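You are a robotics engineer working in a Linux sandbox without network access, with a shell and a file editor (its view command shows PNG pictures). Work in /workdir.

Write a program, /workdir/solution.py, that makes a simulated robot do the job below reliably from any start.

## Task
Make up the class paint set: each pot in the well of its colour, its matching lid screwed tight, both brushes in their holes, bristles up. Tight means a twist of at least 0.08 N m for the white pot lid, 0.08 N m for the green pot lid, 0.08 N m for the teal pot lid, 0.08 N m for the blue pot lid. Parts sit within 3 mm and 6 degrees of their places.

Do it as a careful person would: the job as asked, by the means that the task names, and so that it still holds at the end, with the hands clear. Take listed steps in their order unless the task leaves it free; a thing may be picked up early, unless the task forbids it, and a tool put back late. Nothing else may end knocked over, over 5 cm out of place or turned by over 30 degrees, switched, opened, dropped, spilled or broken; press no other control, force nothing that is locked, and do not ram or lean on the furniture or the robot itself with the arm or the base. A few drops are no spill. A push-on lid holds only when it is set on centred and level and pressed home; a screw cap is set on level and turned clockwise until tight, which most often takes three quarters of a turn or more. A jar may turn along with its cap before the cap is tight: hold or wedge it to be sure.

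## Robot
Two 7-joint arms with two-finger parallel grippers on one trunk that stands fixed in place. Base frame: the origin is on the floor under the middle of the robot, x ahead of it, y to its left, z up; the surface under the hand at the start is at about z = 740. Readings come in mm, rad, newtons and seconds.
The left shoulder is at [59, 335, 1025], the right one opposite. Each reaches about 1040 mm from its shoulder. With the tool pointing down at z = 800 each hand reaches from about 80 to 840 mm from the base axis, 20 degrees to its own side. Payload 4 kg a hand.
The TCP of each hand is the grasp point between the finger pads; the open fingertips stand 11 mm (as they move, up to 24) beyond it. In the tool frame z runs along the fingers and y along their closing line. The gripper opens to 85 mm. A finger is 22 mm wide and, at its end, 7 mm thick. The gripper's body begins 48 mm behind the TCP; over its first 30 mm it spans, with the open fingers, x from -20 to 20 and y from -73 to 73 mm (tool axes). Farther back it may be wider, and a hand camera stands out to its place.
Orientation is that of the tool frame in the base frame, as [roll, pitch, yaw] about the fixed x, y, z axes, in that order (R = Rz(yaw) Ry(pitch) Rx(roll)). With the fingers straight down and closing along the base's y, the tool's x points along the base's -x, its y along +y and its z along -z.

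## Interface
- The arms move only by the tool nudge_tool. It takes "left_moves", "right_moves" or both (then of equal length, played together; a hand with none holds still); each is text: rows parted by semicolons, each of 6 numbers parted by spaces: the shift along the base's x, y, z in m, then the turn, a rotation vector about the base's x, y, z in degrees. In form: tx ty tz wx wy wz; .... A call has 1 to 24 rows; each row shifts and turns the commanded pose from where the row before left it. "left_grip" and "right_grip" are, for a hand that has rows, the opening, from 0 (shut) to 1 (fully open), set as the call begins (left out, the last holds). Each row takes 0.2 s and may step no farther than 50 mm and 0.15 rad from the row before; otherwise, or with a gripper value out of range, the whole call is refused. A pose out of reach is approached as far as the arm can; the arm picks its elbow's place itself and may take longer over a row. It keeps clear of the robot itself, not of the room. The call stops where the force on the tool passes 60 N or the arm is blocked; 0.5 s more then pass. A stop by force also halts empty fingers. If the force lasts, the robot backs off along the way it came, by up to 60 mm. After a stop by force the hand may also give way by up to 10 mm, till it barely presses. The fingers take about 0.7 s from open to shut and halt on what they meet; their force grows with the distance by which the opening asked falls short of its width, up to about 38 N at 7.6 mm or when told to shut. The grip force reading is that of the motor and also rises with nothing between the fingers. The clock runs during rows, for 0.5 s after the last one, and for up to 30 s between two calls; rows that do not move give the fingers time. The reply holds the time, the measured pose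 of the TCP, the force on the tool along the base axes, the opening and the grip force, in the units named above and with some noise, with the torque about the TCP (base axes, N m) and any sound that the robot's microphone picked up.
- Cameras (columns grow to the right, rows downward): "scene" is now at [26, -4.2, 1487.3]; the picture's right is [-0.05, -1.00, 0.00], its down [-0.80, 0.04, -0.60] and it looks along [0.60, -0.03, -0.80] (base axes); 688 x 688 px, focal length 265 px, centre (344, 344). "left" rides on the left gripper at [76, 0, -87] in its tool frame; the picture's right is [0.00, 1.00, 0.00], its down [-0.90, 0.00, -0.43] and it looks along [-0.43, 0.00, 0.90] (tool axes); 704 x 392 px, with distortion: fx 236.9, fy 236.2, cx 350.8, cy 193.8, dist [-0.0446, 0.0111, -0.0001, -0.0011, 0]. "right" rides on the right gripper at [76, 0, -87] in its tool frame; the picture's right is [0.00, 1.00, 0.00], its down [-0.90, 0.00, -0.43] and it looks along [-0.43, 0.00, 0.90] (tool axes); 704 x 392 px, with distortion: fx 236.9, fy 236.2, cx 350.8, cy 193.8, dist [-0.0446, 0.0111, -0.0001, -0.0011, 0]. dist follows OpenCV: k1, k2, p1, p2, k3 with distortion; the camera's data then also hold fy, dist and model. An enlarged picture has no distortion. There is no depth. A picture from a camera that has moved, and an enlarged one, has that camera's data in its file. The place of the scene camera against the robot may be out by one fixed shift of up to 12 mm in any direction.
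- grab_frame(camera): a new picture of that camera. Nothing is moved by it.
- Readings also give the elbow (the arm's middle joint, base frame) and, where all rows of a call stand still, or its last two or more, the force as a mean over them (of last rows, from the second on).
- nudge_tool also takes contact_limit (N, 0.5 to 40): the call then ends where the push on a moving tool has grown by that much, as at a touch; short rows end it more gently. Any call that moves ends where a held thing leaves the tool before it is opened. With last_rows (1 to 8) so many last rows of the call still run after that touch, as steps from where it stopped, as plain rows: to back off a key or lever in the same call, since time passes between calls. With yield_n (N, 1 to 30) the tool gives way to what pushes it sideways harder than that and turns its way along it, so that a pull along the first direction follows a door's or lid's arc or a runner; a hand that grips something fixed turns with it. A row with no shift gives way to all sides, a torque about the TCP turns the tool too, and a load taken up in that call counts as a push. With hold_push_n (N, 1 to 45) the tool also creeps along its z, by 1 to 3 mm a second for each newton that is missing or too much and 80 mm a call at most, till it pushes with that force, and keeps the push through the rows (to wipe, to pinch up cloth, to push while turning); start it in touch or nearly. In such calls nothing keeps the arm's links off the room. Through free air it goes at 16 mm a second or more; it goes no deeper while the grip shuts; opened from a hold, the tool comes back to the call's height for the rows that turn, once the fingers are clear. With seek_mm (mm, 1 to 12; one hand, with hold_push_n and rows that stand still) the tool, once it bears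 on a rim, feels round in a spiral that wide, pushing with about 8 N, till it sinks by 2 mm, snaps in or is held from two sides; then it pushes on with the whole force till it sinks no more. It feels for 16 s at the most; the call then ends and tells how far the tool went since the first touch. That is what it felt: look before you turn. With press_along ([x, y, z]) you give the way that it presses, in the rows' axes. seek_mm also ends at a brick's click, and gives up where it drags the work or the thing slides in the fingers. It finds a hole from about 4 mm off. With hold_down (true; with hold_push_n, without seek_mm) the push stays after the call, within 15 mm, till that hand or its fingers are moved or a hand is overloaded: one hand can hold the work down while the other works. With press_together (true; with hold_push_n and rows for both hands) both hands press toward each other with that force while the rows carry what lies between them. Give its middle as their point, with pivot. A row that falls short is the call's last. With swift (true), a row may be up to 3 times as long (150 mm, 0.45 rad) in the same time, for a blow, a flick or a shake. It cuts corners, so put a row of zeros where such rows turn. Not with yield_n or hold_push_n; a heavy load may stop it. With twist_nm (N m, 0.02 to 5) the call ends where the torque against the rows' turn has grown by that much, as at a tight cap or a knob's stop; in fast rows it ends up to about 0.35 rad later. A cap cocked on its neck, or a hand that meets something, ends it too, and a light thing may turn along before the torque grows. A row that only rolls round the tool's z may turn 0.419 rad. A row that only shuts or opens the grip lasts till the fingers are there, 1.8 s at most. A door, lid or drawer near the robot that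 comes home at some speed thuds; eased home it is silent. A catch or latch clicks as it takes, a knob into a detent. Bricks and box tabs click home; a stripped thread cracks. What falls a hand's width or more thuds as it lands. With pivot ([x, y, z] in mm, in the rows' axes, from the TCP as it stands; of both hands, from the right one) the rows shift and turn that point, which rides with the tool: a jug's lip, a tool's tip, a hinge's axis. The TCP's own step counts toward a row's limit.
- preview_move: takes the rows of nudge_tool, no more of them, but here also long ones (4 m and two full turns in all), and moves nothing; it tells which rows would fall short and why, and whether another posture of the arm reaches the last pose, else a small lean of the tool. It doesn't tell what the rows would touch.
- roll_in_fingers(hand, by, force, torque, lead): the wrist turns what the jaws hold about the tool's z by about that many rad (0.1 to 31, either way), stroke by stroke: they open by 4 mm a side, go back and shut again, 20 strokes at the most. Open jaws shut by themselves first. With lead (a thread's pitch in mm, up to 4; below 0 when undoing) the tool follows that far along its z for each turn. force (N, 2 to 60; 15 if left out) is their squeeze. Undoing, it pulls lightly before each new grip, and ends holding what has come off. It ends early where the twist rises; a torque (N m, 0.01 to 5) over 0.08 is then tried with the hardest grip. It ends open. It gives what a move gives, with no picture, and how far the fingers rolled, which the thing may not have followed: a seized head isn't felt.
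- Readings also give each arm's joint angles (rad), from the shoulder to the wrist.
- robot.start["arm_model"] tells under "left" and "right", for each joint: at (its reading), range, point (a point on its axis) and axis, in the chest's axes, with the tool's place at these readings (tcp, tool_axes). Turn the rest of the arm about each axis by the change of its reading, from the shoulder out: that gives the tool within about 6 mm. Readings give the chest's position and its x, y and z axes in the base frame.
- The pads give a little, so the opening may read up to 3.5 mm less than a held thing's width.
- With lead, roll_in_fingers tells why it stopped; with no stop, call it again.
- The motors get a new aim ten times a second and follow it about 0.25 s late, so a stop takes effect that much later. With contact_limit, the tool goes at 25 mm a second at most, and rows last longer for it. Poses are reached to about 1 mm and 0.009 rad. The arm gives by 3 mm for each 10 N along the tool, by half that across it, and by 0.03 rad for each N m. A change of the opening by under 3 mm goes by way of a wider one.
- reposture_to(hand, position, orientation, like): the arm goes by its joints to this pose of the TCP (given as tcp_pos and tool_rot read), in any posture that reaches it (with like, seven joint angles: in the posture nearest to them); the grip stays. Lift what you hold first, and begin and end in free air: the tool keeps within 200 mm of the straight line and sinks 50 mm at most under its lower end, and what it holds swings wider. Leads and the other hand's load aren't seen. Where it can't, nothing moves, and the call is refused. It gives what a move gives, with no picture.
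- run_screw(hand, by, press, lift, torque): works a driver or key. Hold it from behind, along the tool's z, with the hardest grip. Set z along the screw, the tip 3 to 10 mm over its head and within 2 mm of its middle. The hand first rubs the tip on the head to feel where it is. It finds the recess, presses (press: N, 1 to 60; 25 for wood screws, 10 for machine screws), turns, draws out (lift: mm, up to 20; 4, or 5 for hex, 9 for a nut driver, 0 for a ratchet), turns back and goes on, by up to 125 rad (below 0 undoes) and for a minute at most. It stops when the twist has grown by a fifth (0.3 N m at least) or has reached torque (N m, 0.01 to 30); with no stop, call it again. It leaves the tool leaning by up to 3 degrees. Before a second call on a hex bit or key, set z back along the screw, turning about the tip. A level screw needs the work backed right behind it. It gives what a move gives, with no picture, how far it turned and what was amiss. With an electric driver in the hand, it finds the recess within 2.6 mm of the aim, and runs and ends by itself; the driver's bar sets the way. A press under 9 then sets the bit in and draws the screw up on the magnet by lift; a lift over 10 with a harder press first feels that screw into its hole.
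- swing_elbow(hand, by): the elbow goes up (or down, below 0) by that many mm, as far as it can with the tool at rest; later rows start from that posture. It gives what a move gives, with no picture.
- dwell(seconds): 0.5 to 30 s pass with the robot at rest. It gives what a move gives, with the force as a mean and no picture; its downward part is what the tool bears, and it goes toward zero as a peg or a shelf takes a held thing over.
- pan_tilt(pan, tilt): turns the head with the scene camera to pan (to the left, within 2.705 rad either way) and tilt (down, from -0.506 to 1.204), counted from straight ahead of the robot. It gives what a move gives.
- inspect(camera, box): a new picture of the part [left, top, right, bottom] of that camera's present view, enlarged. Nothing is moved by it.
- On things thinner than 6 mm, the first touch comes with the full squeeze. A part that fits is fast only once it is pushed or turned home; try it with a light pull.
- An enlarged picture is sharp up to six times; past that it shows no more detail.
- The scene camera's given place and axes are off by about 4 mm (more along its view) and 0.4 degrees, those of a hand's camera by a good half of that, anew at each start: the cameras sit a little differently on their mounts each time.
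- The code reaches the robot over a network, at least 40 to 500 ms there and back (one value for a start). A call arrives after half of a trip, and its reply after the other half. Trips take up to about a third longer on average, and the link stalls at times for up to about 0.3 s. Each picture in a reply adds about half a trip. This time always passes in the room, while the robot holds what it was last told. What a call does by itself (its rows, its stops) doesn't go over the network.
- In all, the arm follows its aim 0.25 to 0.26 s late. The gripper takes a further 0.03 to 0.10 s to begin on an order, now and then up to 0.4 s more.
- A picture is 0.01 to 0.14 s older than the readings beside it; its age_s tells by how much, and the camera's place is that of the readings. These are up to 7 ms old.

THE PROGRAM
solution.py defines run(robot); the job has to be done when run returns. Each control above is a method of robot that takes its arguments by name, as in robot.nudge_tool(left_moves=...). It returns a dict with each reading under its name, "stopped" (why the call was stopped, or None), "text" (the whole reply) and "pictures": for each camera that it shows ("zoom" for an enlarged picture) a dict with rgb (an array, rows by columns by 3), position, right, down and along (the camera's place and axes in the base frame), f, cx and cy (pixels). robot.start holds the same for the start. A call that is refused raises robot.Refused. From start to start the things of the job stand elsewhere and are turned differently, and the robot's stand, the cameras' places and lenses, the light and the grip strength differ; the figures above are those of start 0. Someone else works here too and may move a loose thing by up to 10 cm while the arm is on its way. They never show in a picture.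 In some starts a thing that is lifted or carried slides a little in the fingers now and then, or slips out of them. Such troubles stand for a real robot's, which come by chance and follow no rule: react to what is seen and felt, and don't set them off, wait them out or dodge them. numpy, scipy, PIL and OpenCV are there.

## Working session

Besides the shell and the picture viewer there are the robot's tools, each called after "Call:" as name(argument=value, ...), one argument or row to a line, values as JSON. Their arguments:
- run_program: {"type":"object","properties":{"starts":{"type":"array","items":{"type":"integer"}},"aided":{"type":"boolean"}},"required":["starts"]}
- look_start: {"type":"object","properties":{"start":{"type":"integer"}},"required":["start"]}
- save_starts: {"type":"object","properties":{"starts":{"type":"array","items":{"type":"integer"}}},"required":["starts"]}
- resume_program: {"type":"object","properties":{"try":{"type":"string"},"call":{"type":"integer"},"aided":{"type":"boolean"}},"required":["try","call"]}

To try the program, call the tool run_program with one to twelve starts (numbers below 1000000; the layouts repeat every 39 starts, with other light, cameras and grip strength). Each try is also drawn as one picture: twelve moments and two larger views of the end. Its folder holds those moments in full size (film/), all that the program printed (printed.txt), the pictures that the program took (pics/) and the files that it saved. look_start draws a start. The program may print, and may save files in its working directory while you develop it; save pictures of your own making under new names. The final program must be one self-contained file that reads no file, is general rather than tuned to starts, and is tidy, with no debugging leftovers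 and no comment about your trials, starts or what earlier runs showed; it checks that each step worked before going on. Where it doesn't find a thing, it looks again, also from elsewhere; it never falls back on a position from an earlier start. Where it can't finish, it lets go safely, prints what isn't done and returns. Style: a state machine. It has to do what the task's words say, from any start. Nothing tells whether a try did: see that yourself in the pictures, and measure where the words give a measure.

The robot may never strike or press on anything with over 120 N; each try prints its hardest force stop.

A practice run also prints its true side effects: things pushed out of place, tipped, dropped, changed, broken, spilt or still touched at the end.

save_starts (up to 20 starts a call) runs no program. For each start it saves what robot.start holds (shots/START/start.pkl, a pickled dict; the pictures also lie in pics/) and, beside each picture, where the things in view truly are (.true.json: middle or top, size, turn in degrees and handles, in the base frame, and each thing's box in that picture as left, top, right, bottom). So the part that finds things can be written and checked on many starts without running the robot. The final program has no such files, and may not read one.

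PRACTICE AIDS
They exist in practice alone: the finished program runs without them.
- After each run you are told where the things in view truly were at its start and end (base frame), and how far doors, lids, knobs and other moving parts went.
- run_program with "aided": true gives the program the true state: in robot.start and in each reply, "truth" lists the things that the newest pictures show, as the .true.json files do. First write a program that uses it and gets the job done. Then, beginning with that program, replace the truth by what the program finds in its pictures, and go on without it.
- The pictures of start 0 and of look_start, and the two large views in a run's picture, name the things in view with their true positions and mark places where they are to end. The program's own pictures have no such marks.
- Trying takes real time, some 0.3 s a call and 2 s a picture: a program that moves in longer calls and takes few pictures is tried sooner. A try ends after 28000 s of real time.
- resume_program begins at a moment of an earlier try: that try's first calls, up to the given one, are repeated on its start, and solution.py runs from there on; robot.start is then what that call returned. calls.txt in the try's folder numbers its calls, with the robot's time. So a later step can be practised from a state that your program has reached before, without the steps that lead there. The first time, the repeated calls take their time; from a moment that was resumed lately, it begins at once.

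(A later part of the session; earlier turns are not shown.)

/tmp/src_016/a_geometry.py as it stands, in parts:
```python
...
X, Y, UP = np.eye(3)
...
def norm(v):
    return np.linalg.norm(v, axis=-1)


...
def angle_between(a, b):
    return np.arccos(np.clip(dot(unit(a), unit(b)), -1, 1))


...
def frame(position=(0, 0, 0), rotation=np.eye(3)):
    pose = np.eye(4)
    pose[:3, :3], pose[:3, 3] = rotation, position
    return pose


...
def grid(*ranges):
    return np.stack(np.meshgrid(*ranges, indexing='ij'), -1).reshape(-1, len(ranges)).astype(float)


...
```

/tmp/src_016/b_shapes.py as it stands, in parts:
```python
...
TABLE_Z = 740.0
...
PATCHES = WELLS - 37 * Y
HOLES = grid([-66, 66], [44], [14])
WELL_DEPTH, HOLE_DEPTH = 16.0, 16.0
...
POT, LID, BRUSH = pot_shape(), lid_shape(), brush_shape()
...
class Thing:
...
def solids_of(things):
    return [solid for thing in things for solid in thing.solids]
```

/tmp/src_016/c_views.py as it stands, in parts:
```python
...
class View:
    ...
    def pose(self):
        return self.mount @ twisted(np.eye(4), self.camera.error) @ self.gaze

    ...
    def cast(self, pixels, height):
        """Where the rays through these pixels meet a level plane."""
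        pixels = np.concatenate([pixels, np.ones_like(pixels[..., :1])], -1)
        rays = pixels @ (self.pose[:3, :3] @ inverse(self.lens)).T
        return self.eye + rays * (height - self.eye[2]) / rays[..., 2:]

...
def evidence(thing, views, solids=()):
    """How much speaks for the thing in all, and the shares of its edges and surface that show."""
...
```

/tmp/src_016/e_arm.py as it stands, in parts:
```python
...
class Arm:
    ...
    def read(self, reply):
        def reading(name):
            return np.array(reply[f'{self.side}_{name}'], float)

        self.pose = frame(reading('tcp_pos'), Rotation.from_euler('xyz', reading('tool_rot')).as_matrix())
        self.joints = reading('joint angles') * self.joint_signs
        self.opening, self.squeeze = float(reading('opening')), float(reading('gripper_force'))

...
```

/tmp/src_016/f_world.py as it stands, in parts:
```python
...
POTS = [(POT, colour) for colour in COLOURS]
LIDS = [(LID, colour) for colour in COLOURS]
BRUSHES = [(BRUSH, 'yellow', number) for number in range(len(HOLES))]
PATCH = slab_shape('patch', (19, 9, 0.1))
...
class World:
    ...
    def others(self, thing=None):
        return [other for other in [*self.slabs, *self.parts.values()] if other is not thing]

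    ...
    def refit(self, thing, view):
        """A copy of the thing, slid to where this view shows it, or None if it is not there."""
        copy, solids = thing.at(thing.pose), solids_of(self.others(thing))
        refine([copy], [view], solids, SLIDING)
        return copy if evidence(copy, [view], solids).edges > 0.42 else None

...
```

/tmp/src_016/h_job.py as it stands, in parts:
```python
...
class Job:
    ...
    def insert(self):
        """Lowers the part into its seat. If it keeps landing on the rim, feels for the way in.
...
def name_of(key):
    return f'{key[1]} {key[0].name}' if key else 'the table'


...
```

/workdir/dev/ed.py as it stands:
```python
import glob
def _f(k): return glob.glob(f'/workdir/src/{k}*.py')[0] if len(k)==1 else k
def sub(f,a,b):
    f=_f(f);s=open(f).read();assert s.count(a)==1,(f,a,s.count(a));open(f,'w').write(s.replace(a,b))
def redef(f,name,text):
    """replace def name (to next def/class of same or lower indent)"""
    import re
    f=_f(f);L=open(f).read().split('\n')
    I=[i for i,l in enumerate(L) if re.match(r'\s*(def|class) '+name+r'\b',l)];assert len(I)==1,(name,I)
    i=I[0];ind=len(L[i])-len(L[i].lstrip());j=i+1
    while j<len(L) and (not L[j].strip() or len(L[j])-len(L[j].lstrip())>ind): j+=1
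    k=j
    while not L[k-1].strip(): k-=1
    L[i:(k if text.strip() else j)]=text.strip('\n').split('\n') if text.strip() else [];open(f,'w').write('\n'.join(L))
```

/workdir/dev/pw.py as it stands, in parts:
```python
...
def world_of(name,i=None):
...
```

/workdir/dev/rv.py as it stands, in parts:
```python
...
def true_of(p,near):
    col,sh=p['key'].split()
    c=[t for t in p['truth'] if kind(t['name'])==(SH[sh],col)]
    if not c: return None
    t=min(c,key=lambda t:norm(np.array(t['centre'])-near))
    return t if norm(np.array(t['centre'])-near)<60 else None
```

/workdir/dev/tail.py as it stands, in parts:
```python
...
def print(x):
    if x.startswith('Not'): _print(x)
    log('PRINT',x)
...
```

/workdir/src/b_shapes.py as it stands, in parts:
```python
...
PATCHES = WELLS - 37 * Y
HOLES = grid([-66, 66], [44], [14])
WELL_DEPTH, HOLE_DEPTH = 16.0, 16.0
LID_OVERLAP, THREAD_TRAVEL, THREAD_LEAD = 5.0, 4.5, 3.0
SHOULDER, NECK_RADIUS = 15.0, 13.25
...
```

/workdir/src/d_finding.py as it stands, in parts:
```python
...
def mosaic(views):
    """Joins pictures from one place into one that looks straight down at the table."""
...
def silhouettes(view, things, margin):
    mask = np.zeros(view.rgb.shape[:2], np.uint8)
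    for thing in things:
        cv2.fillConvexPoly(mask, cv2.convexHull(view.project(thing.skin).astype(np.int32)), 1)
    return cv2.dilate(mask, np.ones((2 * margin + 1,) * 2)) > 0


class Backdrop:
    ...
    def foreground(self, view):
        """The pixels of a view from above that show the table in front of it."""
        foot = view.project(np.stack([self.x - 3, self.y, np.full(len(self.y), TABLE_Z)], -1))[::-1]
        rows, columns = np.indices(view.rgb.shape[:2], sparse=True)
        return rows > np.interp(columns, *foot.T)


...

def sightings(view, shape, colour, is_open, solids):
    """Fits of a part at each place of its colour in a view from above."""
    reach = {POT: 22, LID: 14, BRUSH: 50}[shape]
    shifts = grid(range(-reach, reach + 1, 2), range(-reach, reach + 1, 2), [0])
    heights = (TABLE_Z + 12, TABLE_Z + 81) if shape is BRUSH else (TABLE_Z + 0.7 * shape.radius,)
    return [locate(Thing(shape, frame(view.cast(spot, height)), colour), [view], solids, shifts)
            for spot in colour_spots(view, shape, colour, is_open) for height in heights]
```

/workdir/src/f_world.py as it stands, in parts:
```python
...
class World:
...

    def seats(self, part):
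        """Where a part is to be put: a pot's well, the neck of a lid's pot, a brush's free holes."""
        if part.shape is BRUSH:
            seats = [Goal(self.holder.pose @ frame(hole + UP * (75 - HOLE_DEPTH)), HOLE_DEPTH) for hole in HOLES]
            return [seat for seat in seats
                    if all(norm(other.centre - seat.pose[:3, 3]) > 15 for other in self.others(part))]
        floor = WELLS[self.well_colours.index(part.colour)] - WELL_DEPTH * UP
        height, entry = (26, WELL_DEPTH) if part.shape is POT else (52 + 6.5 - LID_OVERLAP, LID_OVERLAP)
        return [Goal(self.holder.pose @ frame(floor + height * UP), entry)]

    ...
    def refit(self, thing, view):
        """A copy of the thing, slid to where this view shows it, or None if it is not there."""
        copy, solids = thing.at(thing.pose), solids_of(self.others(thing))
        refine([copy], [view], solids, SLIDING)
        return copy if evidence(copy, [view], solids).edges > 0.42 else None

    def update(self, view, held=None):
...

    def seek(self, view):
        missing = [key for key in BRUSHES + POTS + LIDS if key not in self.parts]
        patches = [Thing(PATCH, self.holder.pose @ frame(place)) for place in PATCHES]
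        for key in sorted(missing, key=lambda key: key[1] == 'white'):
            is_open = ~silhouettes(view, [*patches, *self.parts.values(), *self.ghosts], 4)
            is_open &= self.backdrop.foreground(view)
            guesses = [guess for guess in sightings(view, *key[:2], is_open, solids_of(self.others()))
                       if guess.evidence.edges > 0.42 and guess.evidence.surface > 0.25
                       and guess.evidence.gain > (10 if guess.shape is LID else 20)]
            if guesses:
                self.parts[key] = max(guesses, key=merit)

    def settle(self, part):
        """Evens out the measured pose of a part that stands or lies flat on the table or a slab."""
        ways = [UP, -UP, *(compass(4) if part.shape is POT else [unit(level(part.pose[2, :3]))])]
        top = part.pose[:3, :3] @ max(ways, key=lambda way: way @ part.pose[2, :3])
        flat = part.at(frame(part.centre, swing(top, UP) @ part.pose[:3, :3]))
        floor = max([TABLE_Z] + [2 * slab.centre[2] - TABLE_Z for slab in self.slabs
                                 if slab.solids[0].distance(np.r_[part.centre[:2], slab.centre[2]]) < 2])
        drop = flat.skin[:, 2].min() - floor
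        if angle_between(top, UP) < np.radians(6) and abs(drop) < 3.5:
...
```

```bash
cd /workdir && python - <<'E'
import sys;sys.path.insert(0,'dev')
from ed import *
sub('b',"HOLES = grid([-66, 66], [44], [14])\n","HOLES = grid([-66, 66], [44], [14])\nBOARD_HOLES = grid([-35, 35], [-80, 80], [9])\n")
sub('b',"WELL_DEPTH, HOLE_DEPTH = 16.0, 16.0","WELL_DEPTH, HOLE_DEPTH, BOARD_HOLE_DEPTH = 16.0, 16.0, 12.0")
redef('f','seek','''
    def seek(self, view):
        """Looks for the missing parts in a view from above, the white ones last."""
        missing = [key for key in BRUSHES + POTS + LIDS if key not in self.parts]
        patches = [Thing(PATCH, self.holder.pose @ frame(place)) for place in PATCHES]
        for key in sorted(missing, key=lambda key: key[1] == 'white'):
            is_open = ~silhouettes(view, [*patches, *self.parts.values(), *self.ghosts], 4)
            is_open &= self.backdrop.foreground(view)
            guesses = key in BRUSHES and self.standing_brushes(view, key[1])
            guesses = guesses or sightings(view, *key[:2], is_open, solids_of(self.others()))
            if guesses:
                self.parts[key] = max(guesses, key=merit)

    def standing_brushes(self, view, colour):
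        """Brushes not known yet that stand in holes. From one side they look much like lying ones."""
        poses = [self.holder.pose @ frame(hole + UP * (75 - HOLE_DEPTH)) for hole in HOLES]
        poses += [self.slabs[2].pose @ frame(hole + UP * (75 - BOARD_HOLE_DEPTH)) for hole in BOARD_HOLES]
        fits = [self.refit(Thing(BRUSH, pose, colour), view) for pose in poses if self.is_vacant(pose)]
        return [fit for fit in fits if fit and fit.evidence.edges > 0.6 and fit.evidence.surface > 0.6]
''')
sub('f',"""        return copy if evidence(copy, [view], solids).edges > 0.42 else None
""","""        copy.evidence = evidence(copy, [view], solids)
        return copy if copy.evidence.edges > 0.42 else None
""")
sub('f',"""            return [seat for seat in seats
                    if all(norm(other.centre - seat.pose[:3, 3]) > 15 for other in self.others(part))]
""","""            return [seat for seat in seats if self.is_vacant(seat.pose, part)]
""")
sub('f',"""    def seats(self, part):""","""    def is_vacant(self, pose, part=None):
        return all(norm(other.centre - pose[:3, 3]) > 20 for other in self.others(part))

    def seats(self, part):""")
redef('d','sightings','''
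def sightings(view, shape, colour, is_open, solids):
    """The fair fits of a part at the places of its colour in a view from above."""
    reach = {POT: 22, LID: 14, BRUSH: 50}[shape]
    shifts = grid(range(-reach, reach + 1, 2), range(-reach, reach + 1, 2), [0])
    heights = (TABLE_Z + 12, TABLE_Z + 81) if shape is BRUSH else (TABLE_Z + 0.7 * shape.radius,)
    fits = [locate(Thing(shape, frame(view.cast(spot, height)), colour), [view], solids, shifts)
            for spot in colour_spots(view, shape, colour, is_open) for height in heights]
    return [fit for fit in fits if fit.evidence.edges > 0.42 and fit.evidence.surface > 0.25
            and fit.evidence.gain > (10 if shape is LID else 20)]
''')
E
cat > dev/t22.py <<'E'
# first overview seek against truth; all white fits
exec(open('dev/pw.py').read())
_l=locate;F=[]
def locate(*a): r=_l(*a);F.append(r);return r
for d in sorted(sum([glob.glob(f'runs/{a}*') for a in sys.argv[1:]],[])):
    if not os.path.exists(d+'/pics.pkl'): continue
    try: r,W,arms=world_of(d[5:])
    except IndexError: continue
    W.parts={};F.clear();t0=time.time();W.seek(mosaic([r.view(k) for k in (9,10,11)]));tr={'truth':sum([r.P[k]['truth'] for k in (9,10,11)],[])};o=[]
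    def err(s):
        t=true_of(dict(tr,key=str(s)),s.centre);return (norm(s.centre-t['centre']),abs(np.degrees(angle_between(s.axis,UP))-t['tilt'])) if t else (99,99)
    for k in POTS+LIDS+BRUSHES:
        if k not in W.parts: o.append('MISSING '+name_of(k));continue
        s=W.parts[k];e=err(s)
        if e[0]>9 or s.evidence.edges<(.8 if s.shape is BRUSH else .55): o.append(f'{s} {np.array(e).round()} {np.array(s.evidence)}')
    for s in F:
        if s not in W.parts.values() and s.evidence.edges>.33 and s.evidence.surface>.2: o.append(f'(rej {s} {err(s)[0]:.0f} {np.array(s.evidence)})')
    print(d[5:],f'{time.time()-t0:.0f}s',*o,flush=True)
E
export OMP_NUM_THREADS=1; (timeout 570 python dev/t22.py 015 012 > /tmp/o1 2>&1 &) ; timeout 570 python dev/t22.py 016; sleep 45; cat /tmp/o1
```

```text
016_start11 21s (rej yellow brush 1 [61.38  0.89  0.83]) (rej yellow brush 0 [56.8   0.84  0.79]) (rej yellow brush 1 [55.94  0.85  0.73]) (rej yellow brush 59 [40.44  0.51  0.85]) (rej yellow brush 51 [39.34  0.59  0.85]) (rej yellow brush 1 [61.96  0.89  0.86]) (rej yellow brush 1 [58.39  0.89  0.71]) (rej yellow brush 1 [55.51  0.85  0.71]) (rej green pot 99 [20.26  0.37  0.55]) (rej green pot 38 [15.54  0.38  0.47]) (rej teal pot 12 [24.98  0.59  0.31]) (rej blue pot 99 [13.19  0.36  0.51]) (rej blue pot 22 [23.04  0.4   0.73]) (rej blue pot 18 [9.71 0.36 0.29]) (rej blue pot 34 [14.23  0.34  0.48]) (rej green lid 8 [49.26  0.86  0.93]) (rej green lid 11 [33.22  0.62  0.82]) (rej green lid 11 [33.37  0.63  0.82]) (rej green lid 1 [50.81  0.89  0.93]) (rej green lid 1 [50.87  0.89  0.94]) (rej teal lid 1 [49.57  0.88  0.93]) (rej teal lid 11 [32.48  0.63  0.81]) (rej teal lid 8 [47.16  0.84  0.93]) (rej teal lid 9 [31.37  0.54  0.91]) (rej teal lid 11 [37.74  0.63  0.92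]) (rej blue lid 5 [43.38  0.76  0.94]) (rej blue lid 11 [34.18  0.63  0.83]) (rej blue lid 11 [33.18  0.62  0.83]) (rej blue lid 12 [28.29  0.48  0.88]) (rej blue lid 1 [47.19  0.81  0.94]) (rej white pot 99 [13.08  0.33  0.55]) (rej white pot 99 [2.77 0.35 0.24]) (rej white lid 6 [30.77  0.53  0.87]) (rej white lid 11 [31.88  0.64  0.79]) (rej white lid 1 [44.94  0.83  0.91]) (rej white lid 11 [31.96  0.64  0.79]) (rej white lid 16 [22.45  0.4   0.83])
016_start12 24s MISSING white pot white lid [30.  5.] [21.88  0.69  0.62] (rej yellow brush 1 [58.07  0.9   0.69]) (rej yellow brush 1 [59.43  0.85  0.87]) (rej yellow brush 1 [53.78  0.84  0.67]) (rej yellow brush 9 [48.43  0.73  0.56]) (rej yellow brush 99 [39.38  0.54  0.87]) (rej yellow brush 1 [63.17  0.9   0.9 ]) (rej yellow brush 1 [58.9   0.91  0.7 ]) (rej yellow brush 1 [57.68  0.85  0.82]) (rej yellow brush 1 [63.37  0.91  0.9 ]) (rej yellow brush 1 [53.84  0.85  0.67]) (rej teal pot 99 [15.19  0.35  0.85]) (rej teal pot 31 [10.13  0.39  0.42]) (rej green lid 1 [39.31  0.64  0.94]) (rej green lid 10 [47.34  0.81  0.94]) (rej green lid 12 [35.67  0.65  0.84]) (rej green lid 11 [36.    0.65  0.84]) (rej green lid 12 [44.92  0.77  0.94]) (rej teal lid 5 [47.05  0.84  0.94]) (rej teal lid 1 [42.71  0.74  0.94]) (rej teal lid 11 [32.46  0.63  0.8 ]) (rej teal lid 12 [32.06  0.62  0.8 ]) (rej teal lid 8 [46.24  0.83  0.93]) (rej blue lid 5 [44.72  0.81  0.93]) (rej blue lid 15 [38.9   0.65  0.9 ]) (rej blue lid 12 [30.5   0.61  0.79]) (rej blue lid 9 [43.51  0.79  0.93]) (rej blue lid 11 [30.34  0.61  0.79]) (rej white pot 3 [32.1   0.41  0.63]) (rej white pot 30 [19.24  0.34  0.59]) (rej white pot 31 [12.69  0.37  0.43]) (rej white pot 47 [13.58  0.36  0.51]) (rej white lid 99 [18.81  0.41  0.72]) (rej white lid 99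 [16.53  0.43  0.68])
016_start15 25s teal lid [14.  8.] [47.15  0.81  0.94] (rej yellow brush 1 [60.46  0.89  0.82]) (rej yellow brush 1 [57.31  0.88  0.72]) (rej yellow brush 1 [60.62  0.91  0.74]) (rej yellow brush 47 [47.73  0.61  0.58]) (rej yellow brush 7 [50.69  0.73  0.69]) (rej yellow brush 2 [57.05  0.89  0.69]) (rej yellow brush 1 [59.24  0.9   0.74]) (rej yellow brush 1 [62.62  0.9   0.86]) (rej yellow brush 1 [60.59  0.91  0.74]) (rej yellow brush 7 [49.74  0.73  0.55]) (rej yellow brush 2 [56.71  0.84  0.73]) (rej yellow brush 1 [59.33  0.9   0.75]) (rej yellow brush 47 [48.84  0.62  0.59]) (rej yellow brush 99 [37.78  0.54  0.64]) (rej yellow brush 1 [57.16  0.89  0.68]) (rej yellow brush 1 [59.77  0.9   0.76]) (rej green pot 99 [14.49  0.36  0.54]) (rej green pot 21 [20.85  0.37  0.58]) (rej teal pot 99 [16.64  0.37  0.87]) (rej teal pot 24 [25.2   0.39  0.76]) (rej teal pot 25 [17.5   0.39  0.45]) (rej teal pot 30 [13.98  0.36  0.45]) (rej teal pot 20 [7.41 0.36 0.22]) (rej blue pot 17 [25.97  0.41  0.63]) (rej blue pot 99 [30.45  0.55  0.38]) (rej blue pot 29 [18.4   0.38  0.45]) (rej green lid 1 [49.8   0.9   0.93]) (rej green lid 8 [43.9   0.81  0.92]) (rej green lid 11 [31.39  0.62  0.8 ]) (rej green lid 11 [31.5   0.62  0.79]) (rej green lid 15 [33.87  0.57  0.89]) (rej teal lid 7 [46.    0.77  0.94]) (rej teal lid 14 [30.    0.52  0.87]) (rej teal lid 8 [46.26  0.78  0.94]) (rej teal lid 10 [44.71  0.75  0.94]) (rej teal lid 16 [34.94  0.59  0.89]) (rej blue lid 1 [62.22  0.85  0.93]) (rej blue lid 11 [43.48  0.67  0.78]) (rej blue lid 15 [41.09  0.55  0.92]) (rej blue lid 11 [34.46  0.55  0.75]) (rej blue lid 1 [60.63  0.84  0.93]) (rej white pot 99 [16.29  0.36  0.88]) (rej white pot 9 [23.56  0.47  0.45]) (rej white lid 99 [14.18  0.5   0.8 ])
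016_start16 26s (rej yellow brush 2 [62.9   0.85  0.92]) (rej yellow brush 2 [61.04  0.84  0.94]) (rej yellow brush 2 [59.77  0.83  0.89]) (rej yellow brush 2 [56.99  0.83  0.76]) (rej yellow brush 99 [34.03  0.49  0.78]) (rej yellow brush 22 [34.02  0.52  0.65]) (rej yellow brush 1 [58.6   0.86  0.69]) (rej yellow brush 2 [59.54  0.82  0.88]) (rej yellow brush 1 [55.85  0.84  0.69]) (rej yellow brush 59 [35.76  0.48  0.75]) (rej yellow brush 59 [35.35  0.48  0.75]) (rej yellow brush 1 [58.07  0.83  0.77]) (rej yellow brush 59 [35.35  0.48  0.74]) (rej yellow brush 47 [36.54  0.49  0.65]) (rej yellow brush 2 [60.    0.82  0.91]) (rej yellow brush 1 [56.11  0.84  0.69]) (rej teal pot 99 [8.39 0.38 0.27]) (rej teal pot 41 [17.15  0.35  0.49]) (rej blue pot 20 [29.4   0.43  0.78]) (rej green lid 1 [47.79  0.87  0.93]) (rej green lid 1 [47.77  0.87  0.93]) (rej green lid 9 [39.5   0.66  0.9 ]) (rej green lid 12 [31.12  0.62  0.79]) (rej green lid 11 [31.31  0.63  0.79]) (rej teal lid 23 [14.97  0.42  0.66]) (rej teal lid 11 [11.14  0.37  0.65]) (rej blue lid 5 [45.11  0.82  0.92]) (rej blue lid 15 [38.78  0.65  0.9 ]) (rej blue lid 12 [30.34  0.61  0.78]) (rej blue lid 12 [30.29  0.61  0.78]) (rej blue lid 13 [38.71  0.65  0.89]) (rej white pot 99 [15.01  0.41  0.63]) (rej white pot 99 [7.95 0.44 0.43]) (rej white pot 99 [8.96 0.57 0.65]) (rej white pot 10 [28.89  0.52  0.48]) (rej white lid 99 [8.93 0.39 0.69]) (rej white lid 99 [10.34  0.43  0.66]) (rej white lid 99 [16.36  0.59  0.81]) (rej white lid 99 [10.05  0.44  0.58])
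016_start17 28s (rej yellow brush 2 [55.52  0.9   0.64]) (rej yellow brush 2 [59.97  0.9   0.84]) (rej yellow brush 2 [60.75  0.89  0.84]) (rej yellow brush 2 [59.17  0.9   0.76]) (rej yellow brush 47 [44.87  0.58  0.58]) (rej yellow brush 53 [37.5   0.6   0.67]) (rej yellow brush 99 [63.91  0.7   0.71]) (rej yellow brush 2 [60.07  0.91  0.83]) (rej yellow brush 47 [38.65  0.54  0.58]) (rej yellow brush 99 [43.61  0.55  0.78]) (rej yellow brush 2 [56.51  0.89  0.67]) (rej yellow brush 2 [55.52  0.9   0.64]) (rej yellow brush 2 [59.97  0.9   0.84]) (rej yellow brush 55 [34.06  0.49  0.74]) (rej yellow brush 60 [38.45  0.54  0.63]) (rej yellow brush 99 [63.91  0.7   0.71]) (rej green pot 99 [15.82  0.37  0.57]) (rej green pot 16 [33.8   0.51  0.62]) (rej green pot 17 [21.2   0.52  0.5 ]) (rej green pot 22 [15.58  0.35  0.49]) (rej teal pot 99 [14.85  0.36  0.64]) (rej teal pot 17 [23.08  0.34  0.57]) (rej blue pot 99 [15.01  0.39  0.45]) (rej blue pot 7 [66.18  0.74  0.7 ]) (rej green lid 1 [50.46  0.9   0.94]) (rej green lid 11 [46.51  0.83  0.93]) (rej green lid 11 [31.97  0.63  0.8 ]) (rej green lid 12 [36.13  0.6   0.91]) (rej green lid 11 [32.08  0.63  0.8 ]) (rej teal lid 11 [44.24  0.8   0.93]) (rej teal lid 11 [31.88  0.63  0.8 ]) (rej teal lid 1 [47.79  0.86  0.94]) (rej teal lid 3 [29.74  0.53  0.93]) (rej teal lid 2 [46.74  0.83  0.94]) (rej blue lid 1 [49.59  0.88  0.93]) (rej blue lid 15 [44.7   0.75  0.93]) (rej blue lid 12 [31.84  0.62  0.8 ]) (rej blue lid 4 [48.63  0.87  0.93]) (rej blue lid 11 [32.07  0.62  0.81]) (rej white pot 99 [16.79  0.4   0.54]) (rej white lid 7 [48.65  0.85  0.92]) (rej white lid 11 [32.99  0.61  0.83]) (rej white lid 1 [48.97  0.86  0.93]) (rej white lid 1 [48.76  0.85  0.93]) (rej white lid 14 [22.95  0.4   0.86])
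016_start18 23s (rej yellow brush 2 [61.34  0.91  0.72]) (rej yellow brush 9 [49.76  0.71  0.57]) (rej yellow brush 5 [57.2   0.78  0.77]) (rej yellow brush 2 [61.34  0.9   0.74]) (rej yellow brush 2 [61.48  0.91  0.73]) (rej green pot 99 [16.98  0.43  0.71]) (rej green pot 14 [32.36  0.44  0.71]) (rej green pot 19 [8.55 0.37 0.23]) (rej teal pot 14 [22.13  0.4   0.52]) (rej teal pot 16 [12.75  0.34  0.39]) (rej green lid 13 [24.93  0.48  0.82]) (rej green lid 11 [32.5   0.63  0.8 ]) (rej green lid 15 [37.72  0.63  0.92]) (rej green lid 15 [29.08  0.48  0.89]) (rej green lid 10 [42.75  0.74  0.94]) (rej teal lid 10 [33.74  0.59  0.92]) (rej teal lid 13 [32.06  0.55  0.87]) (rej teal lid 9 [31.52  0.63  0.79]) (rej teal lid 15 [33.57  0.56  0.9 ]) (rej teal lid 11 [42.83  0.74  0.94]) (rej blue lid 6 [27.14  0.59  0.86]) (rej blue lid 11 [29.44  0.6   0.78]) (rej blue lid 8 [39.45  0.84  0.92]) (rej blue lid 12 [29.03  0.59  0.78]) (rej blue lid 1 [39.89  0.85  0.93]) (rej white pot 99 [9.64 0.63 0.57]) (rej white pot 99 [9.19 0.57 0.56]) (rej white pot 99 [8.56 0.67 0.59]) (rej white pot 99 [7.73 0.55 0.58]) (rej white lid 99 [17.66  0.72  0.81]) (rej white lid 99 [17.29  0.71  0.81]) (rej white lid 99 [16.37  0.68  0.8 ]) (rej white lid 99 [16.16  0.67  0.81]) (rej white lid 99 [17.8   0.72  0.81])
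016_start19 22s (rej yellow brush 1 [60.58  0.88  0.82]) (rej yellow brush 1 [59.56  0.88  0.76]) (rej yellow brush 1 [57.26  0.88  0.68]) (rej yellow brush 1 [61.15  0.88  0.83]) (rej yellow brush 1 [57.37  0.88  0.69]) (rej yellow brush 11 [44.95  0.66  0.56]) (rej yellow brush 7 [54.22  0.73  0.76]) (rej yellow brush 59 [35.26  0.49  0.74]) (rej yellow brush 58 [36.02  0.48  0.77]) (rej yellow brush 2 [64.38  0.89  0.9 ]) (rej yellow brush 2 [59.61  0.9   0.69]) (rej yellow brush 1 [61.2   0.88  0.83]) (rej yellow brush 1 [59.59  0.88  0.77]) (rej yellow brush 59 [35.76  0.49  0.74]) (rej yellow brush 58 [34.13  0.5   0.67]) (rej yellow brush 1 [57.33  0.88  0.67]) (rej green pot 9 [63.    0.61  0.86]) (rej teal pot 24 [25.37  0.45  0.54]) (rej blue pot 99 [17.    0.5   0.27]) (rej blue pot 9 [32.83  0.36  0.7 ]) (rej green lid 4 [47.3   0.86  0.93]) (rej green lid 15 [41.52  0.69  0.92]) (rej green lid 11 [31.22  0.62  0.79]) (rej green lid 8 [46.35  0.85  0.93]) (rej green lid 11 [31.13  0.62  0.79]) (rej teal lid 1 [50.07  0.87  0.94]) (rej teal lid 9 [45.64  0.79  0.94]) (rej teal lid 11 [34.48  0.64  0.83]) (rej teal lid 1 [48.82  0.84  0.94]) (rej teal lid 7 [43.66  0.75  0.94]) (rej blue lid 1 [50.91  0.9   0.94]) (rej blue lid 10 [31.23  0.56  0.83]) (rej blue lid 12 [34.31  0.65  0.81]) (rej blue lid 4 [49.58  0.87  0.94]) (rej blue lid 11 [34.86  0.66  0.82]) (rej white pot 99 [9.31 0.57 0.54]) (rej white pot 99 [10.15  0.49  0.8 ]) (rej white pot 99 [8.74 0.55 0.54]) (rej white pot 99 [7.04 0.51 0.58]) (rej white lid 99 [16.31  0.67  0.81]) (rej white lid 99 [16.58  0.68  0.81]) (rej white lid 99 [9.71 0.58 0.81]) (rej white lid 99 [15.82  0.66  0.81]) (rej white lid 99 [16.7   0.69  0.81])
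016_start23 24s white lid [10.  1.] [40.8   0.79  0.9 ] (rej yellow brush 1 [61.11  0.9   0.88]) (rej yellow brush 23 [51.28  0.74  0.61]) (rej yellow brush 1 [61.97  0.9   0.89]) (rej yellow brush 1 [57.77  0.9   0.7 ]) (rej yellow brush 11 [44.58  0.69  0.5 ]) (rej yellow brush 7 [51.63  0.75  0.7 ]) (rej yellow brush 48 [42.91  0.58  0.57]) (rej yellow brush 3 [51.29  0.8   0.63]) (rej yellow brush 0 [57.74  0.9   0.7 ]) (rej yellow brush 2 [60.96  0.9   0.88]) (rej yellow brush 99 [65.59  0.71  0.69]) (rej yellow brush 23 [51.28  0.74  0.61]) (rej yellow brush 48 [42.91  0.58  0.57]) (rej yellow brush 3 [51.29  0.8   0.63]) (rej yellow brush 2 [60.96  0.9   0.88]) (rej yellow brush 99 [65.59  0.71  0.69]) (rej green pot 23 [21.51  0.38  0.53]) (rej green pot 11 [23.87  0.37  0.68]) (rej teal pot 11 [24.31  0.53  0.27]) (rej blue pot 99 [9.76 0.34 0.37]) (rej blue pot 7 [37.22  0.41  0.74]) (rej green lid 1 [49.67  0.89  0.93]) (rej green lid 10 [41.99  0.73  0.93]) (rej green lid 12 [32.43  0.63  0.8 ]) (rej green lid 4 [48.33  0.86  0.93]) (rej green lid 11 [39.8   0.67  0.92]) (rej teal lid 1 [51.82  0.88  0.94]) (rej teal lid 11 [28.94  0.5   0.93]) (rej teal lid 12 [35.95  0.64  0.85]) (rej teal lid 7 [36.71  0.62  0.93]) (rej teal lid 13 [25.36  0.43  0.87]) (rej blue lid 12 [35.69  0.62  0.87]) (rej blue lid 12 [46.99  0.7   0.79]) (rej blue lid 13 [35.7   0.49  0.87]) (rej blue lid 11 [46.6   0.7   0.79]) (rej blue lid 12 [47.55  0.71  0.78]) (rej white pot 99 [8.63 0.55 0.52]) (rej white pot 99 [11.08  0.58  0.81]) (rej white pot 99 [11.    0.36  0.54]) (rej white pot 99 [8.93 0.53 0.52]) (rej white pot 99 [7.9  0.52 0.52]) (rej white lid 99 [14.9   0.63  0.81]) (rej white lid 99 [16.62  0.68  0.81]) (rej white lid 99 [16.25  0.67  0.8 ]) (rej white lid 99 [8.97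 0.55 0.81]) (rej white lid 99 [16.72  0.69  0.81])
016_start24 16s (rej yellow brush 2 [60.15  0.83  0.92]) (rej yellow brush 2 [58.73  0.84  0.83]) (rej yellow brush 2 [59.49  0.83  0.9 ]) (rej yellow brush 2 [57.18  0.84  0.73]) (rej green pot 99 [16.07  0.4   0.52]) (rej green pot 8 [20.81  0.41  0.44]) (rej green pot 21 [17.18  0.34  0.44]) (rej green pot 42 [12.07  0.44  0.22]) (rej teal pot 99 [9.49 0.39 0.46]) (rej teal pot 19 [27.17  0.43  0.56]) (rej teal pot 28 [14.84  0.36  0.45]) (rej teal pot 22 [12.29  0.36  0.37]) (rej blue pot 99 [12.68  0.37  0.44]) (rej blue pot 32 [22.9   0.36  0.8 ]) (rej blue pot 99 [9.83 0.34 0.41]) (rej green lid 1 [42.81  0.84  0.89]) (rej green lid 12 [29.97  0.61  0.79]) (rej green lid 1 [43.16  0.85  0.9 ]) (rej green lid 1 [34.97  0.68  0.92]) (rej green lid 15 [30.37  0.54  0.86]) (rej teal lid 4 [48.12  0.84  0.94]) (rej teal lid 12 [33.63  0.62  0.82]) (rej teal lid 12 [33.94  0.63  0.82]) (rej teal lid 11 [33.5   0.63  0.82]) (rej teal lid 10 [45.72  0.8   0.94]) (rej blue lid 1 [60.72  0.83  0.93]) (rej blue lid 10 [53.18  0.74  0.87]) (rej blue lid 11 [45.29  0.68  0.79]) (rej blue lid 11 [23.51  0.48  0.78]) (rej blue lid 9 [44.52  0.58  0.9 ]) (rej white pot 99 [15.23  0.38  0.67]) (rej white pot 99 [7.88 0.55 0.46]) (rej white pot 99 [8.4  0.56 0.53]) (rej white pot 99 [6.85 0.48 0.51]) (rej white lid 99 [8.   0.5  0.81]) (rej white lid 99 [15.39  0.65  0.8 ]) (rej white lid 99 [8.59 0.53 0.81]) (rej white lid 99 [13.17  0.57  0.81]) (rej white lid 99 [15.28  0.68  0.78])
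016_start6 21s white pot [1. 1.] [33.47  0.55  0.55] (rej yellow brush 2 [56.19  0.86  0.69]) (rej yellow brush 2 [60.43  0.89  0.81]) (rej yellow brush 1 [57.89  0.89  0.7 ]) (rej yellow brush 59 [38.58  0.5   0.81]) (rej yellow brush 59 [38.47  0.51  0.76]) (rej yellow brush 2 [60.19  0.86  0.85]) (rej yellow brush 2 [56.24  0.86  0.7 ]) (rej yellow brush 2 [59.95  0.88  0.8 ]) (rej yellow brush 1 [57.63  0.89  0.7 ]) (rej yellow brush 46 [40.23  0.52  0.65]) (rej yellow brush 57 [36.17  0.51  0.83]) (rej yellow brush 2 [57.61  0.89  0.7 ]) (rej yellow brush 1 [60.59  0.89  0.81]) (rej yellow brush 1 [58.02  0.89  0.71]) (rej yellow brush 59 [39.62  0.51  0.81]) (rej yellow brush 58 [36.52  0.52  0.67]) (rej green pot 99 [12.99  0.36  0.48]) (rej green pot 1 [79.76  0.8   0.87]) (rej green pot 1 [79.58  0.8   0.87]) (rej teal pot 99 [19.92  0.4   0.55]) (rej teal pot 19 [23.03  0.35  0.74]) (rej teal pot 20 [23.98  0.51  0.45]) (rej blue pot 24 [31.55  0.5   0.77]) (rej green lid 8 [47.52  0.86  0.93]) (rej green lid 11 [30.29  0.61  0.79]) (rej green lid 11 [31.09  0.63  0.79]) (rej green lid 16 [26.59  0.46  0.87]) (rej green lid 1 [48.75  0.89  0.93]) (rej teal lid 1 [43.01  0.9   0.89]) (rej teal lid 1 [43.03  0.9   0.89]) (rej teal lid 11 [30.72  0.63  0.78]) (rej teal lid 1 [42.89  0.9   0.88]) (rej teal lid 1 [42.85  0.9   0.88]) (rej blue lid 7 [43.43  0.78  0.94]) (rej blue lid 12 [34.47  0.64  0.83]) (rej blue lid 1 [52.65  0.91  0.94]) (rej blue lid 2 [33.03  0.55  0.93]) (rej blue lid 7 [50.5   0.88  0.94]) (rej white pot 99 [17.01  0.4   0.8 ]) (rej white lid 1 [44.91  0.8   0.91]) (rej white lid 11 [31.57  0.62  0.8 ]) (rej white lid 11 [31.45  0.61  0.8 ]) (rej white lid 18 [28.25  0.52  0.88]) (rej white lid 11 [31.59  0.61  0.8 ])
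< truncated lines 11-18 >
... (rej green lid 1 [50.32  0.9   0.94]) (rej green lid 11 [32.33  0.63  0.81]) (rej green lid 4 [49.75  0.88  0.94]) (rej green lid 11 [32.42  0.63  0.81]) (rej teal lid 20 [23.57  0.47  0.8 ]) (rej teal lid 20 [23.23  0.47  0.8 ]) (rej teal lid 26 [16.4   0.34  0.8 ]) (rej teal lid 20 [23.14  0.47  0.8 ]) (rej blue lid 19 [23.67  0.47  0.8 ]) (rej blue lid 17 [23.68  0.47  0.8 ]) (rej blue lid 13 [18.36  0.51  0.66]) (rej white pot 13 [14.06  0.34  0.46]) (rej white pot 29 [9.37 0.38 0.31]) (rej white lid 1 [47.58  0.88  0.91]) (rej white lid 11 [29.95  0.61  0.78]) (rej white lid 4 [46.63  0.86  0.91]) (rej white lid 12 [29.73  0.6   0.78]) (rej white lid 11 [30.3   0.61  0.78])
012_start4 23s (rej yellow brush 2 [60.79  0.87  0.8 ]) (rej yellow brush 2 [58.59  0.87  0.75]) (rej yellow brush 1 [58.97  0.87  0.76]) (rej yellow brush 59 [38.44  0.5   0.78]) (rej yellow brush 59 [40.25  0.49  0.9 ]) (rej yellow brush 1 [59.09  0.87  0.76]) (rej yellow brush 2 [61.66  0.86  0.9 ]) (rej yellow brush 2 [60.23  0.86  0.8 ]) (rej yellow brush 1 [58.58  0.86  0.74]) (rej yellow brush 1 [60.35  0.87  0.81]) (rej yellow brush 2 [59.83  0.87  0.78]) (rej yellow brush 1 [60.74  0.87  0.83]) (rej green pot 28 [13.08  0.41  0.27]) (rej green pot 25 [17.77  0.35  0.49]) (rej green pot 99 [13.06  0.44  0.31]) (rej teal pot 19 [20.34  0.42  0.43]) (rej blue pot 24 [21.79  0.35  0.78]) (rej blue pot 26 [16.1   0.37  0.47]) (rej green lid 4 [50.17  0.88  0.94]) (rej green lid 1 [49.81  0.86  0.94]) (rej green lid 10 [23.31  0.42  0.85]) (rej green lid 7 [46.74  0.81  0.94]) (rej green lid 11 [33.8   0.64  0.82]) (rej teal lid 10 [38.01  0.68  0.89]) (rej teal lid 11 [29.29  0.61  0.77]) (rej teal lid 11 [29.31  0.61  0.77]) (rej teal lid 1 [45.74  0.89  0.92])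 (rej teal lid 1 [45.92  0.89  0.92]) (rej blue lid 1 [66.37  0.91  0.93]) (rej blue lid 11 [47.34  0.72  0.78]) (rej blue lid 4 [36.01  0.62  0.87]) (rej blue lid 11 [47.49  0.72  0.78]) (rej blue lid 11 [47.46  0.71  0.78]) (rej white pot 99 [14.97  0.57  0.67]) (rej white pot 99 [13.26  0.46  0.71]) (rej white pot 10 [36.86  0.58  0.44]) (rej white lid 99 [15.93  0.55  0.76]) (rej white lid 99 [14.62  0.51  0.81]) (rej white lid 99 [15.56  0.57  0.8 ]) (rej white lid 1 [44.97  0.83  0.92]) (rej white lid 11 [30.15  0.62  0.78])
015_start2 22s (rej yellow brush 1 [60.95  0.89  0.85]) (rej yellow brush 1 [56.83  0.89  0.7 ]) (rej yellow brush 1 [63.42  0.91  0.86]) (rej yellow brush 8 [52.21  0.8   0.89]) (rej yellow brush 59 [36.14  0.49  0.77]) (rej yellow brush 9 [46.34  0.7   0.63]) (rej yellow brush 1 [60.14  0.89  0.81]) (rej yellow brush 1 [56.91  0.89  0.7 ]) (rej yellow brush 1 [59.42  0.9   0.72]) (rej yellow brush 59 [38.14  0.51  0.78]) (rej yellow brush 46 [38.67  0.51  0.64]) (rej yellow brush 1 [60.58  0.89  0.84]) (rej yellow brush 1 [59.7   0.9   0.77]) (rej yellow brush 1 [57.    0.88  0.7 ]) (rej yellow brush 18 [40.93  0.56  0.63]) (rej yellow brush 99 [37.03  0.5   0.74]) (rej green pot 99 [23.98  0.49  0.57]) (rej green pot 25 [22.2   0.35  0.76]) (rej green pot 28 [16.3   0.37  0.44]) (rej teal pot 13 [20.72  0.4   0.49]) (rej teal pot 19 [13.78  0.42  0.41]) (rej blue pot 99 [9.99 0.34 0.42]) (rej blue pot 21 [14.37  0.4   0.42]) (rej blue pot 22 [21.75  0.37  0.55]) (rej blue pot 10 [29.16  0.41  0.74]) (rej green lid 1 [51.71  0.9   0.94]) (rej green lid 11 [34.    0.64  0.82]) (rej green lid 14 [25.6   0.44  0.87]) (rej green lid 11 [33.91  0.63  0.82]) (rej green lid 19 [15.67  0.37  0.74]) (rej teal lid 12 [34.48  0.64  0.83]) (rej teal lid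 7 [49.07  0.85  0.94]) (rej teal lid 11 [34.47  0.64  0.83]) (rej teal lid 11 [34.45  0.64  0.83]) (rej teal lid 9 [29.56  0.49  0.9 ]) (rej blue lid 1 [49.77  0.9   0.93]) (rej blue lid 15 [39.92  0.66  0.92]) (rej blue lid 15 [34.42  0.58  0.9 ]) (rej blue lid 12 [31.53  0.62  0.8 ]) (rej blue lid 11 [31.49  0.62  0.8 ]) (rej white pot 99 [12.25  0.37  0.47]) (rej white pot 99 [7.85 0.64 0.5 ]) (rej white pot 99 [8.34 0.54 0.55]) (rej white pot 99 [8.41 0.68 0.58]) (rej white pot 99 [7.18 0.51 0.46]) (rej white lid 99 [9.18 0.56 0.81]) (rej white lid 99 [16.47  0.68  0.81]) (rej white lid 99 [8.25 0.51 0.81]) (rej white lid 99 [13.43  0.58  0.78]) (rej white lid 99 [16.43  0.68  0.81])
015_start20 19s white pot [5. 2.] [45.06  0.54  0.73] white lid [29.  3.] [22.71  0.72  0.57] (rej yellow brush 1 [62.57  0.88  0.92]) (rej yellow brush 1 [59.03  0.89  0.72]) (rej yellow brush 1 [56.22  0.86  0.69]) (rej yellow brush 1 [56.32  0.87  0.69]) (rej yellow brush 59 [37.38  0.51  0.75]) (rej yellow brush 47 [37.98  0.5   0.64]) (rej yellow brush 59 [36.09  0.5   0.74]) (rej yellow brush 55 [34.01  0.49  0.72]) (rej yellow brush 1 [61.28  0.87  0.87]) (rej yellow brush 1 [62.58  0.88  0.88]) (rej yellow brush 1 [59.14  0.89  0.72]) (rej yellow brush 1 [56.22  0.86  0.69]) (rej yellow brush 1 [56.32  0.87  0.69]) (rej yellow brush 59 [36.26  0.5   0.74]) (rej yellow brush 99 [35.38  0.47  0.76]) (rej yellow brush 1 [56.87  0.87  0.71]) (rej green pot 24 [22.73  0.36  0.72]) (rej green pot 19 [12.89  0.37  0.38]) (rej blue pot 99 [13.79  0.38  0.43]) (rej blue pot 10 [23.85  0.51  0.28]) (rej green lid 2 [41.2   0.77  0.93]) (rej green lid 13 [26.62  0.56  0.77]) (rej green lid 15 [26.87  0.47  0.86]) (rej green lid 20 [30.27  0.52  0.87]) (rej green lid 9 [27.31  0.57  0.77])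 (rej teal lid 1 [48.27  0.84  0.94]) (rej teal lid 4 [46.56  0.85  0.94]) (rej teal lid 11 [33.73  0.63  0.82]) (rej teal lid 1 [37.8   0.65  0.93]) (rej teal lid 11 [30.59  0.51  0.9 ]) (rej blue lid 1 [46.67  0.85  0.93]) (rej blue lid 2 [42.14  0.74  0.93]) (rej blue lid 2 [40.08  0.67  0.91]) (rej blue lid 11 [29.95  0.6   0.79]) (rej blue lid 12 [30.19  0.6   0.79]) (rej white pot 99 [6.99 0.34 0.24]) (rej white pot 12 [16.28  0.4   0.35]) (rej white pot 99 [7.24 0.53 0.45]) (rej white pot 99 [7.79 0.65 0.5 ]) (rej white lid 99 [11.14  0.62  0.36]) (rej white lid 99 [13.17  0.68  0.41]) (rej white lid 99 [6.04 0.55 0.45]) (rej white lid 99 [10.13  0.56  0.47])
015_start22 22s (rej yellow brush 1 [57.9   0.89  0.71]) (rej yellow brush 1 [60.79  0.9   0.83]) (rej yellow brush 1 [62.01  0.88  0.91]) (rej yellow brush 1 [57.35  0.88  0.69]) (rej yellow brush 59 [33.63  0.47  0.75]) (rej yellow brush 99 [35.89  0.5   0.71]) (rej yellow brush 1 [57.88  0.89  0.72]) (rej yellow brush 1 [57.49  0.89  0.7 ]) (rej yellow brush 59 [39.44  0.49  0.94]) (rej yellow brush 99 [39.64  0.52  0.78]) (rej yellow brush 1 [59.1   0.89  0.75]) (rej yellow brush 1 [57.9   0.89  0.71]) (rej yellow brush 1 [60.79  0.9   0.83]) (rej yellow brush 59 [33.63  0.47  0.75]) (rej yellow brush 99 [35.89  0.5   0.71]) (rej yellow brush 1 [56.99  0.9   0.69]) (rej green pot 99 [14.3   0.34  0.46]) (rej green pot 60 [38.73  0.58  0.39]) (rej teal pot 99 [18.42  0.41  0.55]) (rej teal pot 10 [26.29  0.61  0.32]) (rej teal pot 31 [17.93  0.35  0.49]) (rej blue pot 99 [18.55  0.45  0.8 ]) (rej blue pot 21 [31.74  0.44  0.67]) (rej blue pot 16 [8.74 0.39 0.22]) (rej green lid 12 [30.81  0.62  0.79]) (rej green lid 8 [46.13  0.84  0.93]) (rej green lid 1 [45.81  0.83  0.93]) (rej green lid 2 [40.92  0.74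  0.93]) (rej green lid 1 [48.41  0.88  0.93]) (rej teal lid 10 [28.42  0.59  0.77]) (rej teal lid 15 [27.82  0.49  0.86]) (rej teal lid 20 [25.6   0.44  0.86]) (rej teal lid 10 [28.49  0.59  0.77]) (rej teal lid 19 [36.31  0.62  0.94]) (rej blue lid 1 [48.95  0.89  0.93]) (rej blue lid 1 [45.82  0.81  0.93]) (rej blue lid 11 [31.19  0.62  0.79]) (rej blue lid 11 [31.1   0.62  0.79]) (rej blue lid 9 [41.45  0.69  0.92]) (rej white pot 99 [5.05 0.34 0.25]) (rej white pot 99 [8.73 0.58 0.56]) (rej white pot 12 [29.13  0.5   0.41]) (rej white pot 99 [7.5  0.51 0.56]) (rej white pot 99 [5.87 0.55 0.54]) (rej white lid 99 [8.75 0.58 0.78]) (rej white lid 99 [14.96  0.65  0.8 ]) (rej white lid 99 [13.53  0.65  0.73]) (rej white lid 99 [14.3   0.61  0.81]) (rej white lid 11 [35.51  0.64  0.85])
015_start25 19s (rej yellow brush 1 [61.71  0.85  0.92]) (rej yellow brush 1 [57.42  0.84  0.76]) (rej yellow brush 1 [58.12  0.85  0.78]) (rej yellow brush 1 [57.42  0.84  0.76]) (rej green pot 12 [17.95  0.38  0.47]) (rej teal pot 99 [6.21 0.35 0.46]) (rej teal pot 26 [24.16  0.38  0.71]) (rej teal pot 24 [13.88  0.35  0.45]) (rej teal pot 26 [15.73  0.37  0.45]) (rej blue pot 21 [28.35  0.42  0.78]) (rej blue pot 12 [14.95  0.33  0.41]) (rej blue pot 23 [10.34  0.36  0.37]) (rej green lid 1 [47.9   0.87  0.93]) (rej green lid 9 [46.22  0.84  0.93]) (rej green lid 12 [31.09  0.62  0.79]) (rej green lid 1 [48.25  0.87  0.93]) (rej green lid 16 [27.28  0.47  0.87]) (rej teal lid 2 [48.33  0.86  0.94]) (rej teal lid 8 [41.69  0.72  0.94]) (rej teal lid 11 [32.33  0.63  0.8 ]) (rej teal lid 9 [45.75  0.82  0.93]) (rej teal lid 11 [32.14  0.63  0.8 ]) (rej blue lid 3 [38.86  0.75  0.92]) (rej blue lid 11 [30.13  0.62  0.78]) (rej blue lid 1 [44.74  0.82  0.93]) (rej blue lid 1 [44.96  0.83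  0.93]) (rej blue lid 17 [19.71  0.34  0.86]) (rej white pot 99 [16.25  0.4   0.7 ]) (rej white pot 99 [15.41  0.42  0.62]) (rej white pot 99 [19.82  0.48  0.34]) (rej white lid 99 [15.06  0.53  0.81]) (rej white lid 99 [15.45  0.56  0.81]) (rej white lid 5 [44.25  0.78  0.9 ]) (rej white lid 11 [37.55  0.69  0.82]) (rej white lid 99 [15.63  0.7   0.74])
015_start27 18s (rej yellow brush 1 [61.73  0.84  0.94]) (rej yellow brush 1 [61.31  0.84  0.89]) (rej yellow brush 1 [57.73  0.84  0.73]) (rej yellow brush 99 [39.87  0.51  0.8 ]) (rej yellow brush 59 [36.9   0.49  0.77]) (rej yellow brush 2 [62.44  0.84  0.93]) (rej yellow brush 9 [55.17  0.78  0.88]) (rej yellow brush 1 [57.82  0.84  0.73]) (rej teal pot 0 [75.67  0.74  0.87]) (rej teal pot 99 [15.49  0.34  0.48]) (rej blue pot 99 [11.08  0.34  0.67]) (rej blue pot 16 [16.27  0.38  0.41]) (rej blue pot 18 [14.13  0.36  0.43]) (rej blue pot 15 [13.08  0.34  0.36]) (rej green lid 4 [45.77  0.81  0.94]) (rej green lid 12 [34.16  0.64  0.82]) (rej green lid 12 [34.33  0.64  0.82]) (rej green lid 10 [46.1   0.79  0.93]) (rej green lid 11 [34.07  0.64  0.82]) (rej teal lid 1 [49.28  0.87  0.94]) (rej teal lid 11 [32.94  0.64  0.81]) (rej teal lid 11 [32.92  0.64  0.81]) (rej teal lid 10 [46.73  0.82  0.94]) (rej teal lid 11 [32.87  0.63  0.81]) (rej blue lid 1 [37.94  0.86  0.88]) (rej blue lid 1 [37.93  0.86  0.89]) (rej blue lid 12 [29.13  0.59  0.78]) (rej blue lid 12 [26.06  0.51  0.81]) (rej blue lid 17 [32.39  0.74  0.86]) (rej white pot 99 [12.48  0.38  0.67]) (rej white pot 99 [10.84  0.39  0.51]) (rej white pot 9 [29.59  0.56  0.44]) (rej white lid 99 [10.43  0.43  0.62]) (rej white lid 99 [17.63  0.58  0.81]) (rej white lid 99 [16.38  0.56  0.81]) (rej white lid 99 [16.52  0.56  0.77])
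015_start29 22s white lid [10.  2.] [33.47  0.76  0.88] (rej yellow brush 7 [55.02  0.81  0.85]) (rej yellow brush 1 [61.91  0.89  0.92]) (rej yellow brush 8 [53.68  0.81  0.84]) (rej yellow brush 7 [49.49  0.74  0.59]) (rej yellow brush 5 [56.81  0.79  0.8 ]) (rej yellow brush 1 [56.5   0.86  0.72]) (rej yellow brush 1 [61.82  0.89  0.85]) (rej yellow brush 1 [62.41  0.89  0.93]) (rej yellow brush 1 [59.85  0.9   0.74]) (rej yellow brush 1 [62.64  0.9   0.9 ]) (rej yellow brush 1 [58.83  0.89  0.75]) (rej yellow brush 1 [60.95  0.89  0.87]) (rej yellow brush 1 [59.38  0.89  0.79]) (rej yellow brush 57 [37.42  0.53  0.85]) (rej yellow brush 1 [60.13  0.9   0.77]) (rej yellow brush 99 [57.94  0.69  0.65]) (rej green pot 99 [15.78  0.43  0.64]) (rej green pot 9 [44.69  0.43  0.85]) (rej green pot 24 [11.97  0.34  0.44]) (rej green pot 23 [25.46  0.39  0.49]) (rej green pot 15 [24.73  0.35  0.59]) (rej teal pot 12 [11.51  0.36  0.34]) (rej teal pot 15 [14.87  0.43  0.58]) (rej blue pot 22 [28.76  0.43  0.8 ]) (rej green lid 11 [48.18  0.73  0.77]) (rej green lid 16 [35.94  0.63  0.86]) (rej green lid 11 [47.78  0.72  0.78]) (rej green lid 16 [26.28  0.55  0.77]) (rej green lid 12 [47.5   0.72  0.78]) (rej teal lid 1 [50.43  0.89  0.93]) (rej teal lid 1 [50.41  0.89  0.94]) (rej teal lid 9 [30.91  0.51  0.91]) (rej teal lid 11 [33.34  0.64  0.81]) (rej teal lid 11 [33.36  0.64  0.81]) (rej blue lid 1 [48.09  0.87  0.92]) (rej blue lid 1 [45.44  0.84  0.92]) (rej blue lid 11 [31.34  0.62  0.79]) (rej blue lid 11 [31.4   0.62  0.79]) (rej blue lid 5 [47.07  0.86  0.92]) (rej white pot 99 [11.81  0.6   0.56]) (rej white pot 8 [29.12  0.55  0.44]) (rej white lid 99 [15.99  0.57  0.77]) (rej white lid 1 [22.67  0.63  0.84]) (rej white lid 23 [26.58  0.64  0.84])
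015_start33 17s (rej yellow brush 1 [56.06  0.81  0.79]) (rej yellow brush 1 [55.47  0.81  0.78]) (rej yellow brush 2 [55.03  0.84  0.72]) (rej yellow brush 1 [55.47  0.81  0.78]) (rej green pot 12 [36.08  0.51  0.66]) (rej green pot 15 [15.57  0.35  0.4 ]) (rej green pot 21 [14.27  0.42  0.27]) (rej teal pot 20 [29.79  0.43  0.65]) (rej teal pot 31 [18.75  0.37  0.47]) (rej blue pot 16 [38.92  0.53  0.74]) (rej green lid 5 [36.36  0.63  0.87]) (rej green lid 12 [47.44  0.71  0.78]) (rej green lid 12 [47.11  0.71  0.78]) (rej green lid 5 [35.5   0.61  0.87]) (rej green lid 12 [33.51  0.56  0.76]) (rej teal lid 2 [42.58  0.74  0.94]) (rej teal lid 1 [46.29  0.84  0.94]) (rej teal lid 11 [31.63  0.63  0.79]) (rej teal lid 9 [39.21  0.65  0.91]) (rej teal lid 12 [38.87  0.67  0.93]) (rej blue lid 5 [44.59  0.87  0.92]) (rej blue lid 11 [31.13  0.61  0.8 ]) (rej blue lid 11 [31.25  0.62  0.8 ]) (rej blue lid 1 [45.88  0.83  0.92]) (rej blue lid 15 [35.74  0.61  0.89]) (rej white pot 99 [13.09  0.36  0.67]) (rej white pot 99 [8.33 0.56 0.56]) (rej white pot 99 [7.14 0.5  0.56]) (rej white pot 99 [8.8  0.59 0.56]) (rej white pot 10 [34.35  0.59  0.49]) (rej white lid 99 [8.67 0.53 0.81]) (rej white lid 99 [14.37  0.61  0.81]) (rej white lid 99 [13.5   0.58  0.81]) (rej white lid 99 [15.42  0.65  0.81]) (rej white lid 99 [15.17  0.7   0.74])
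```

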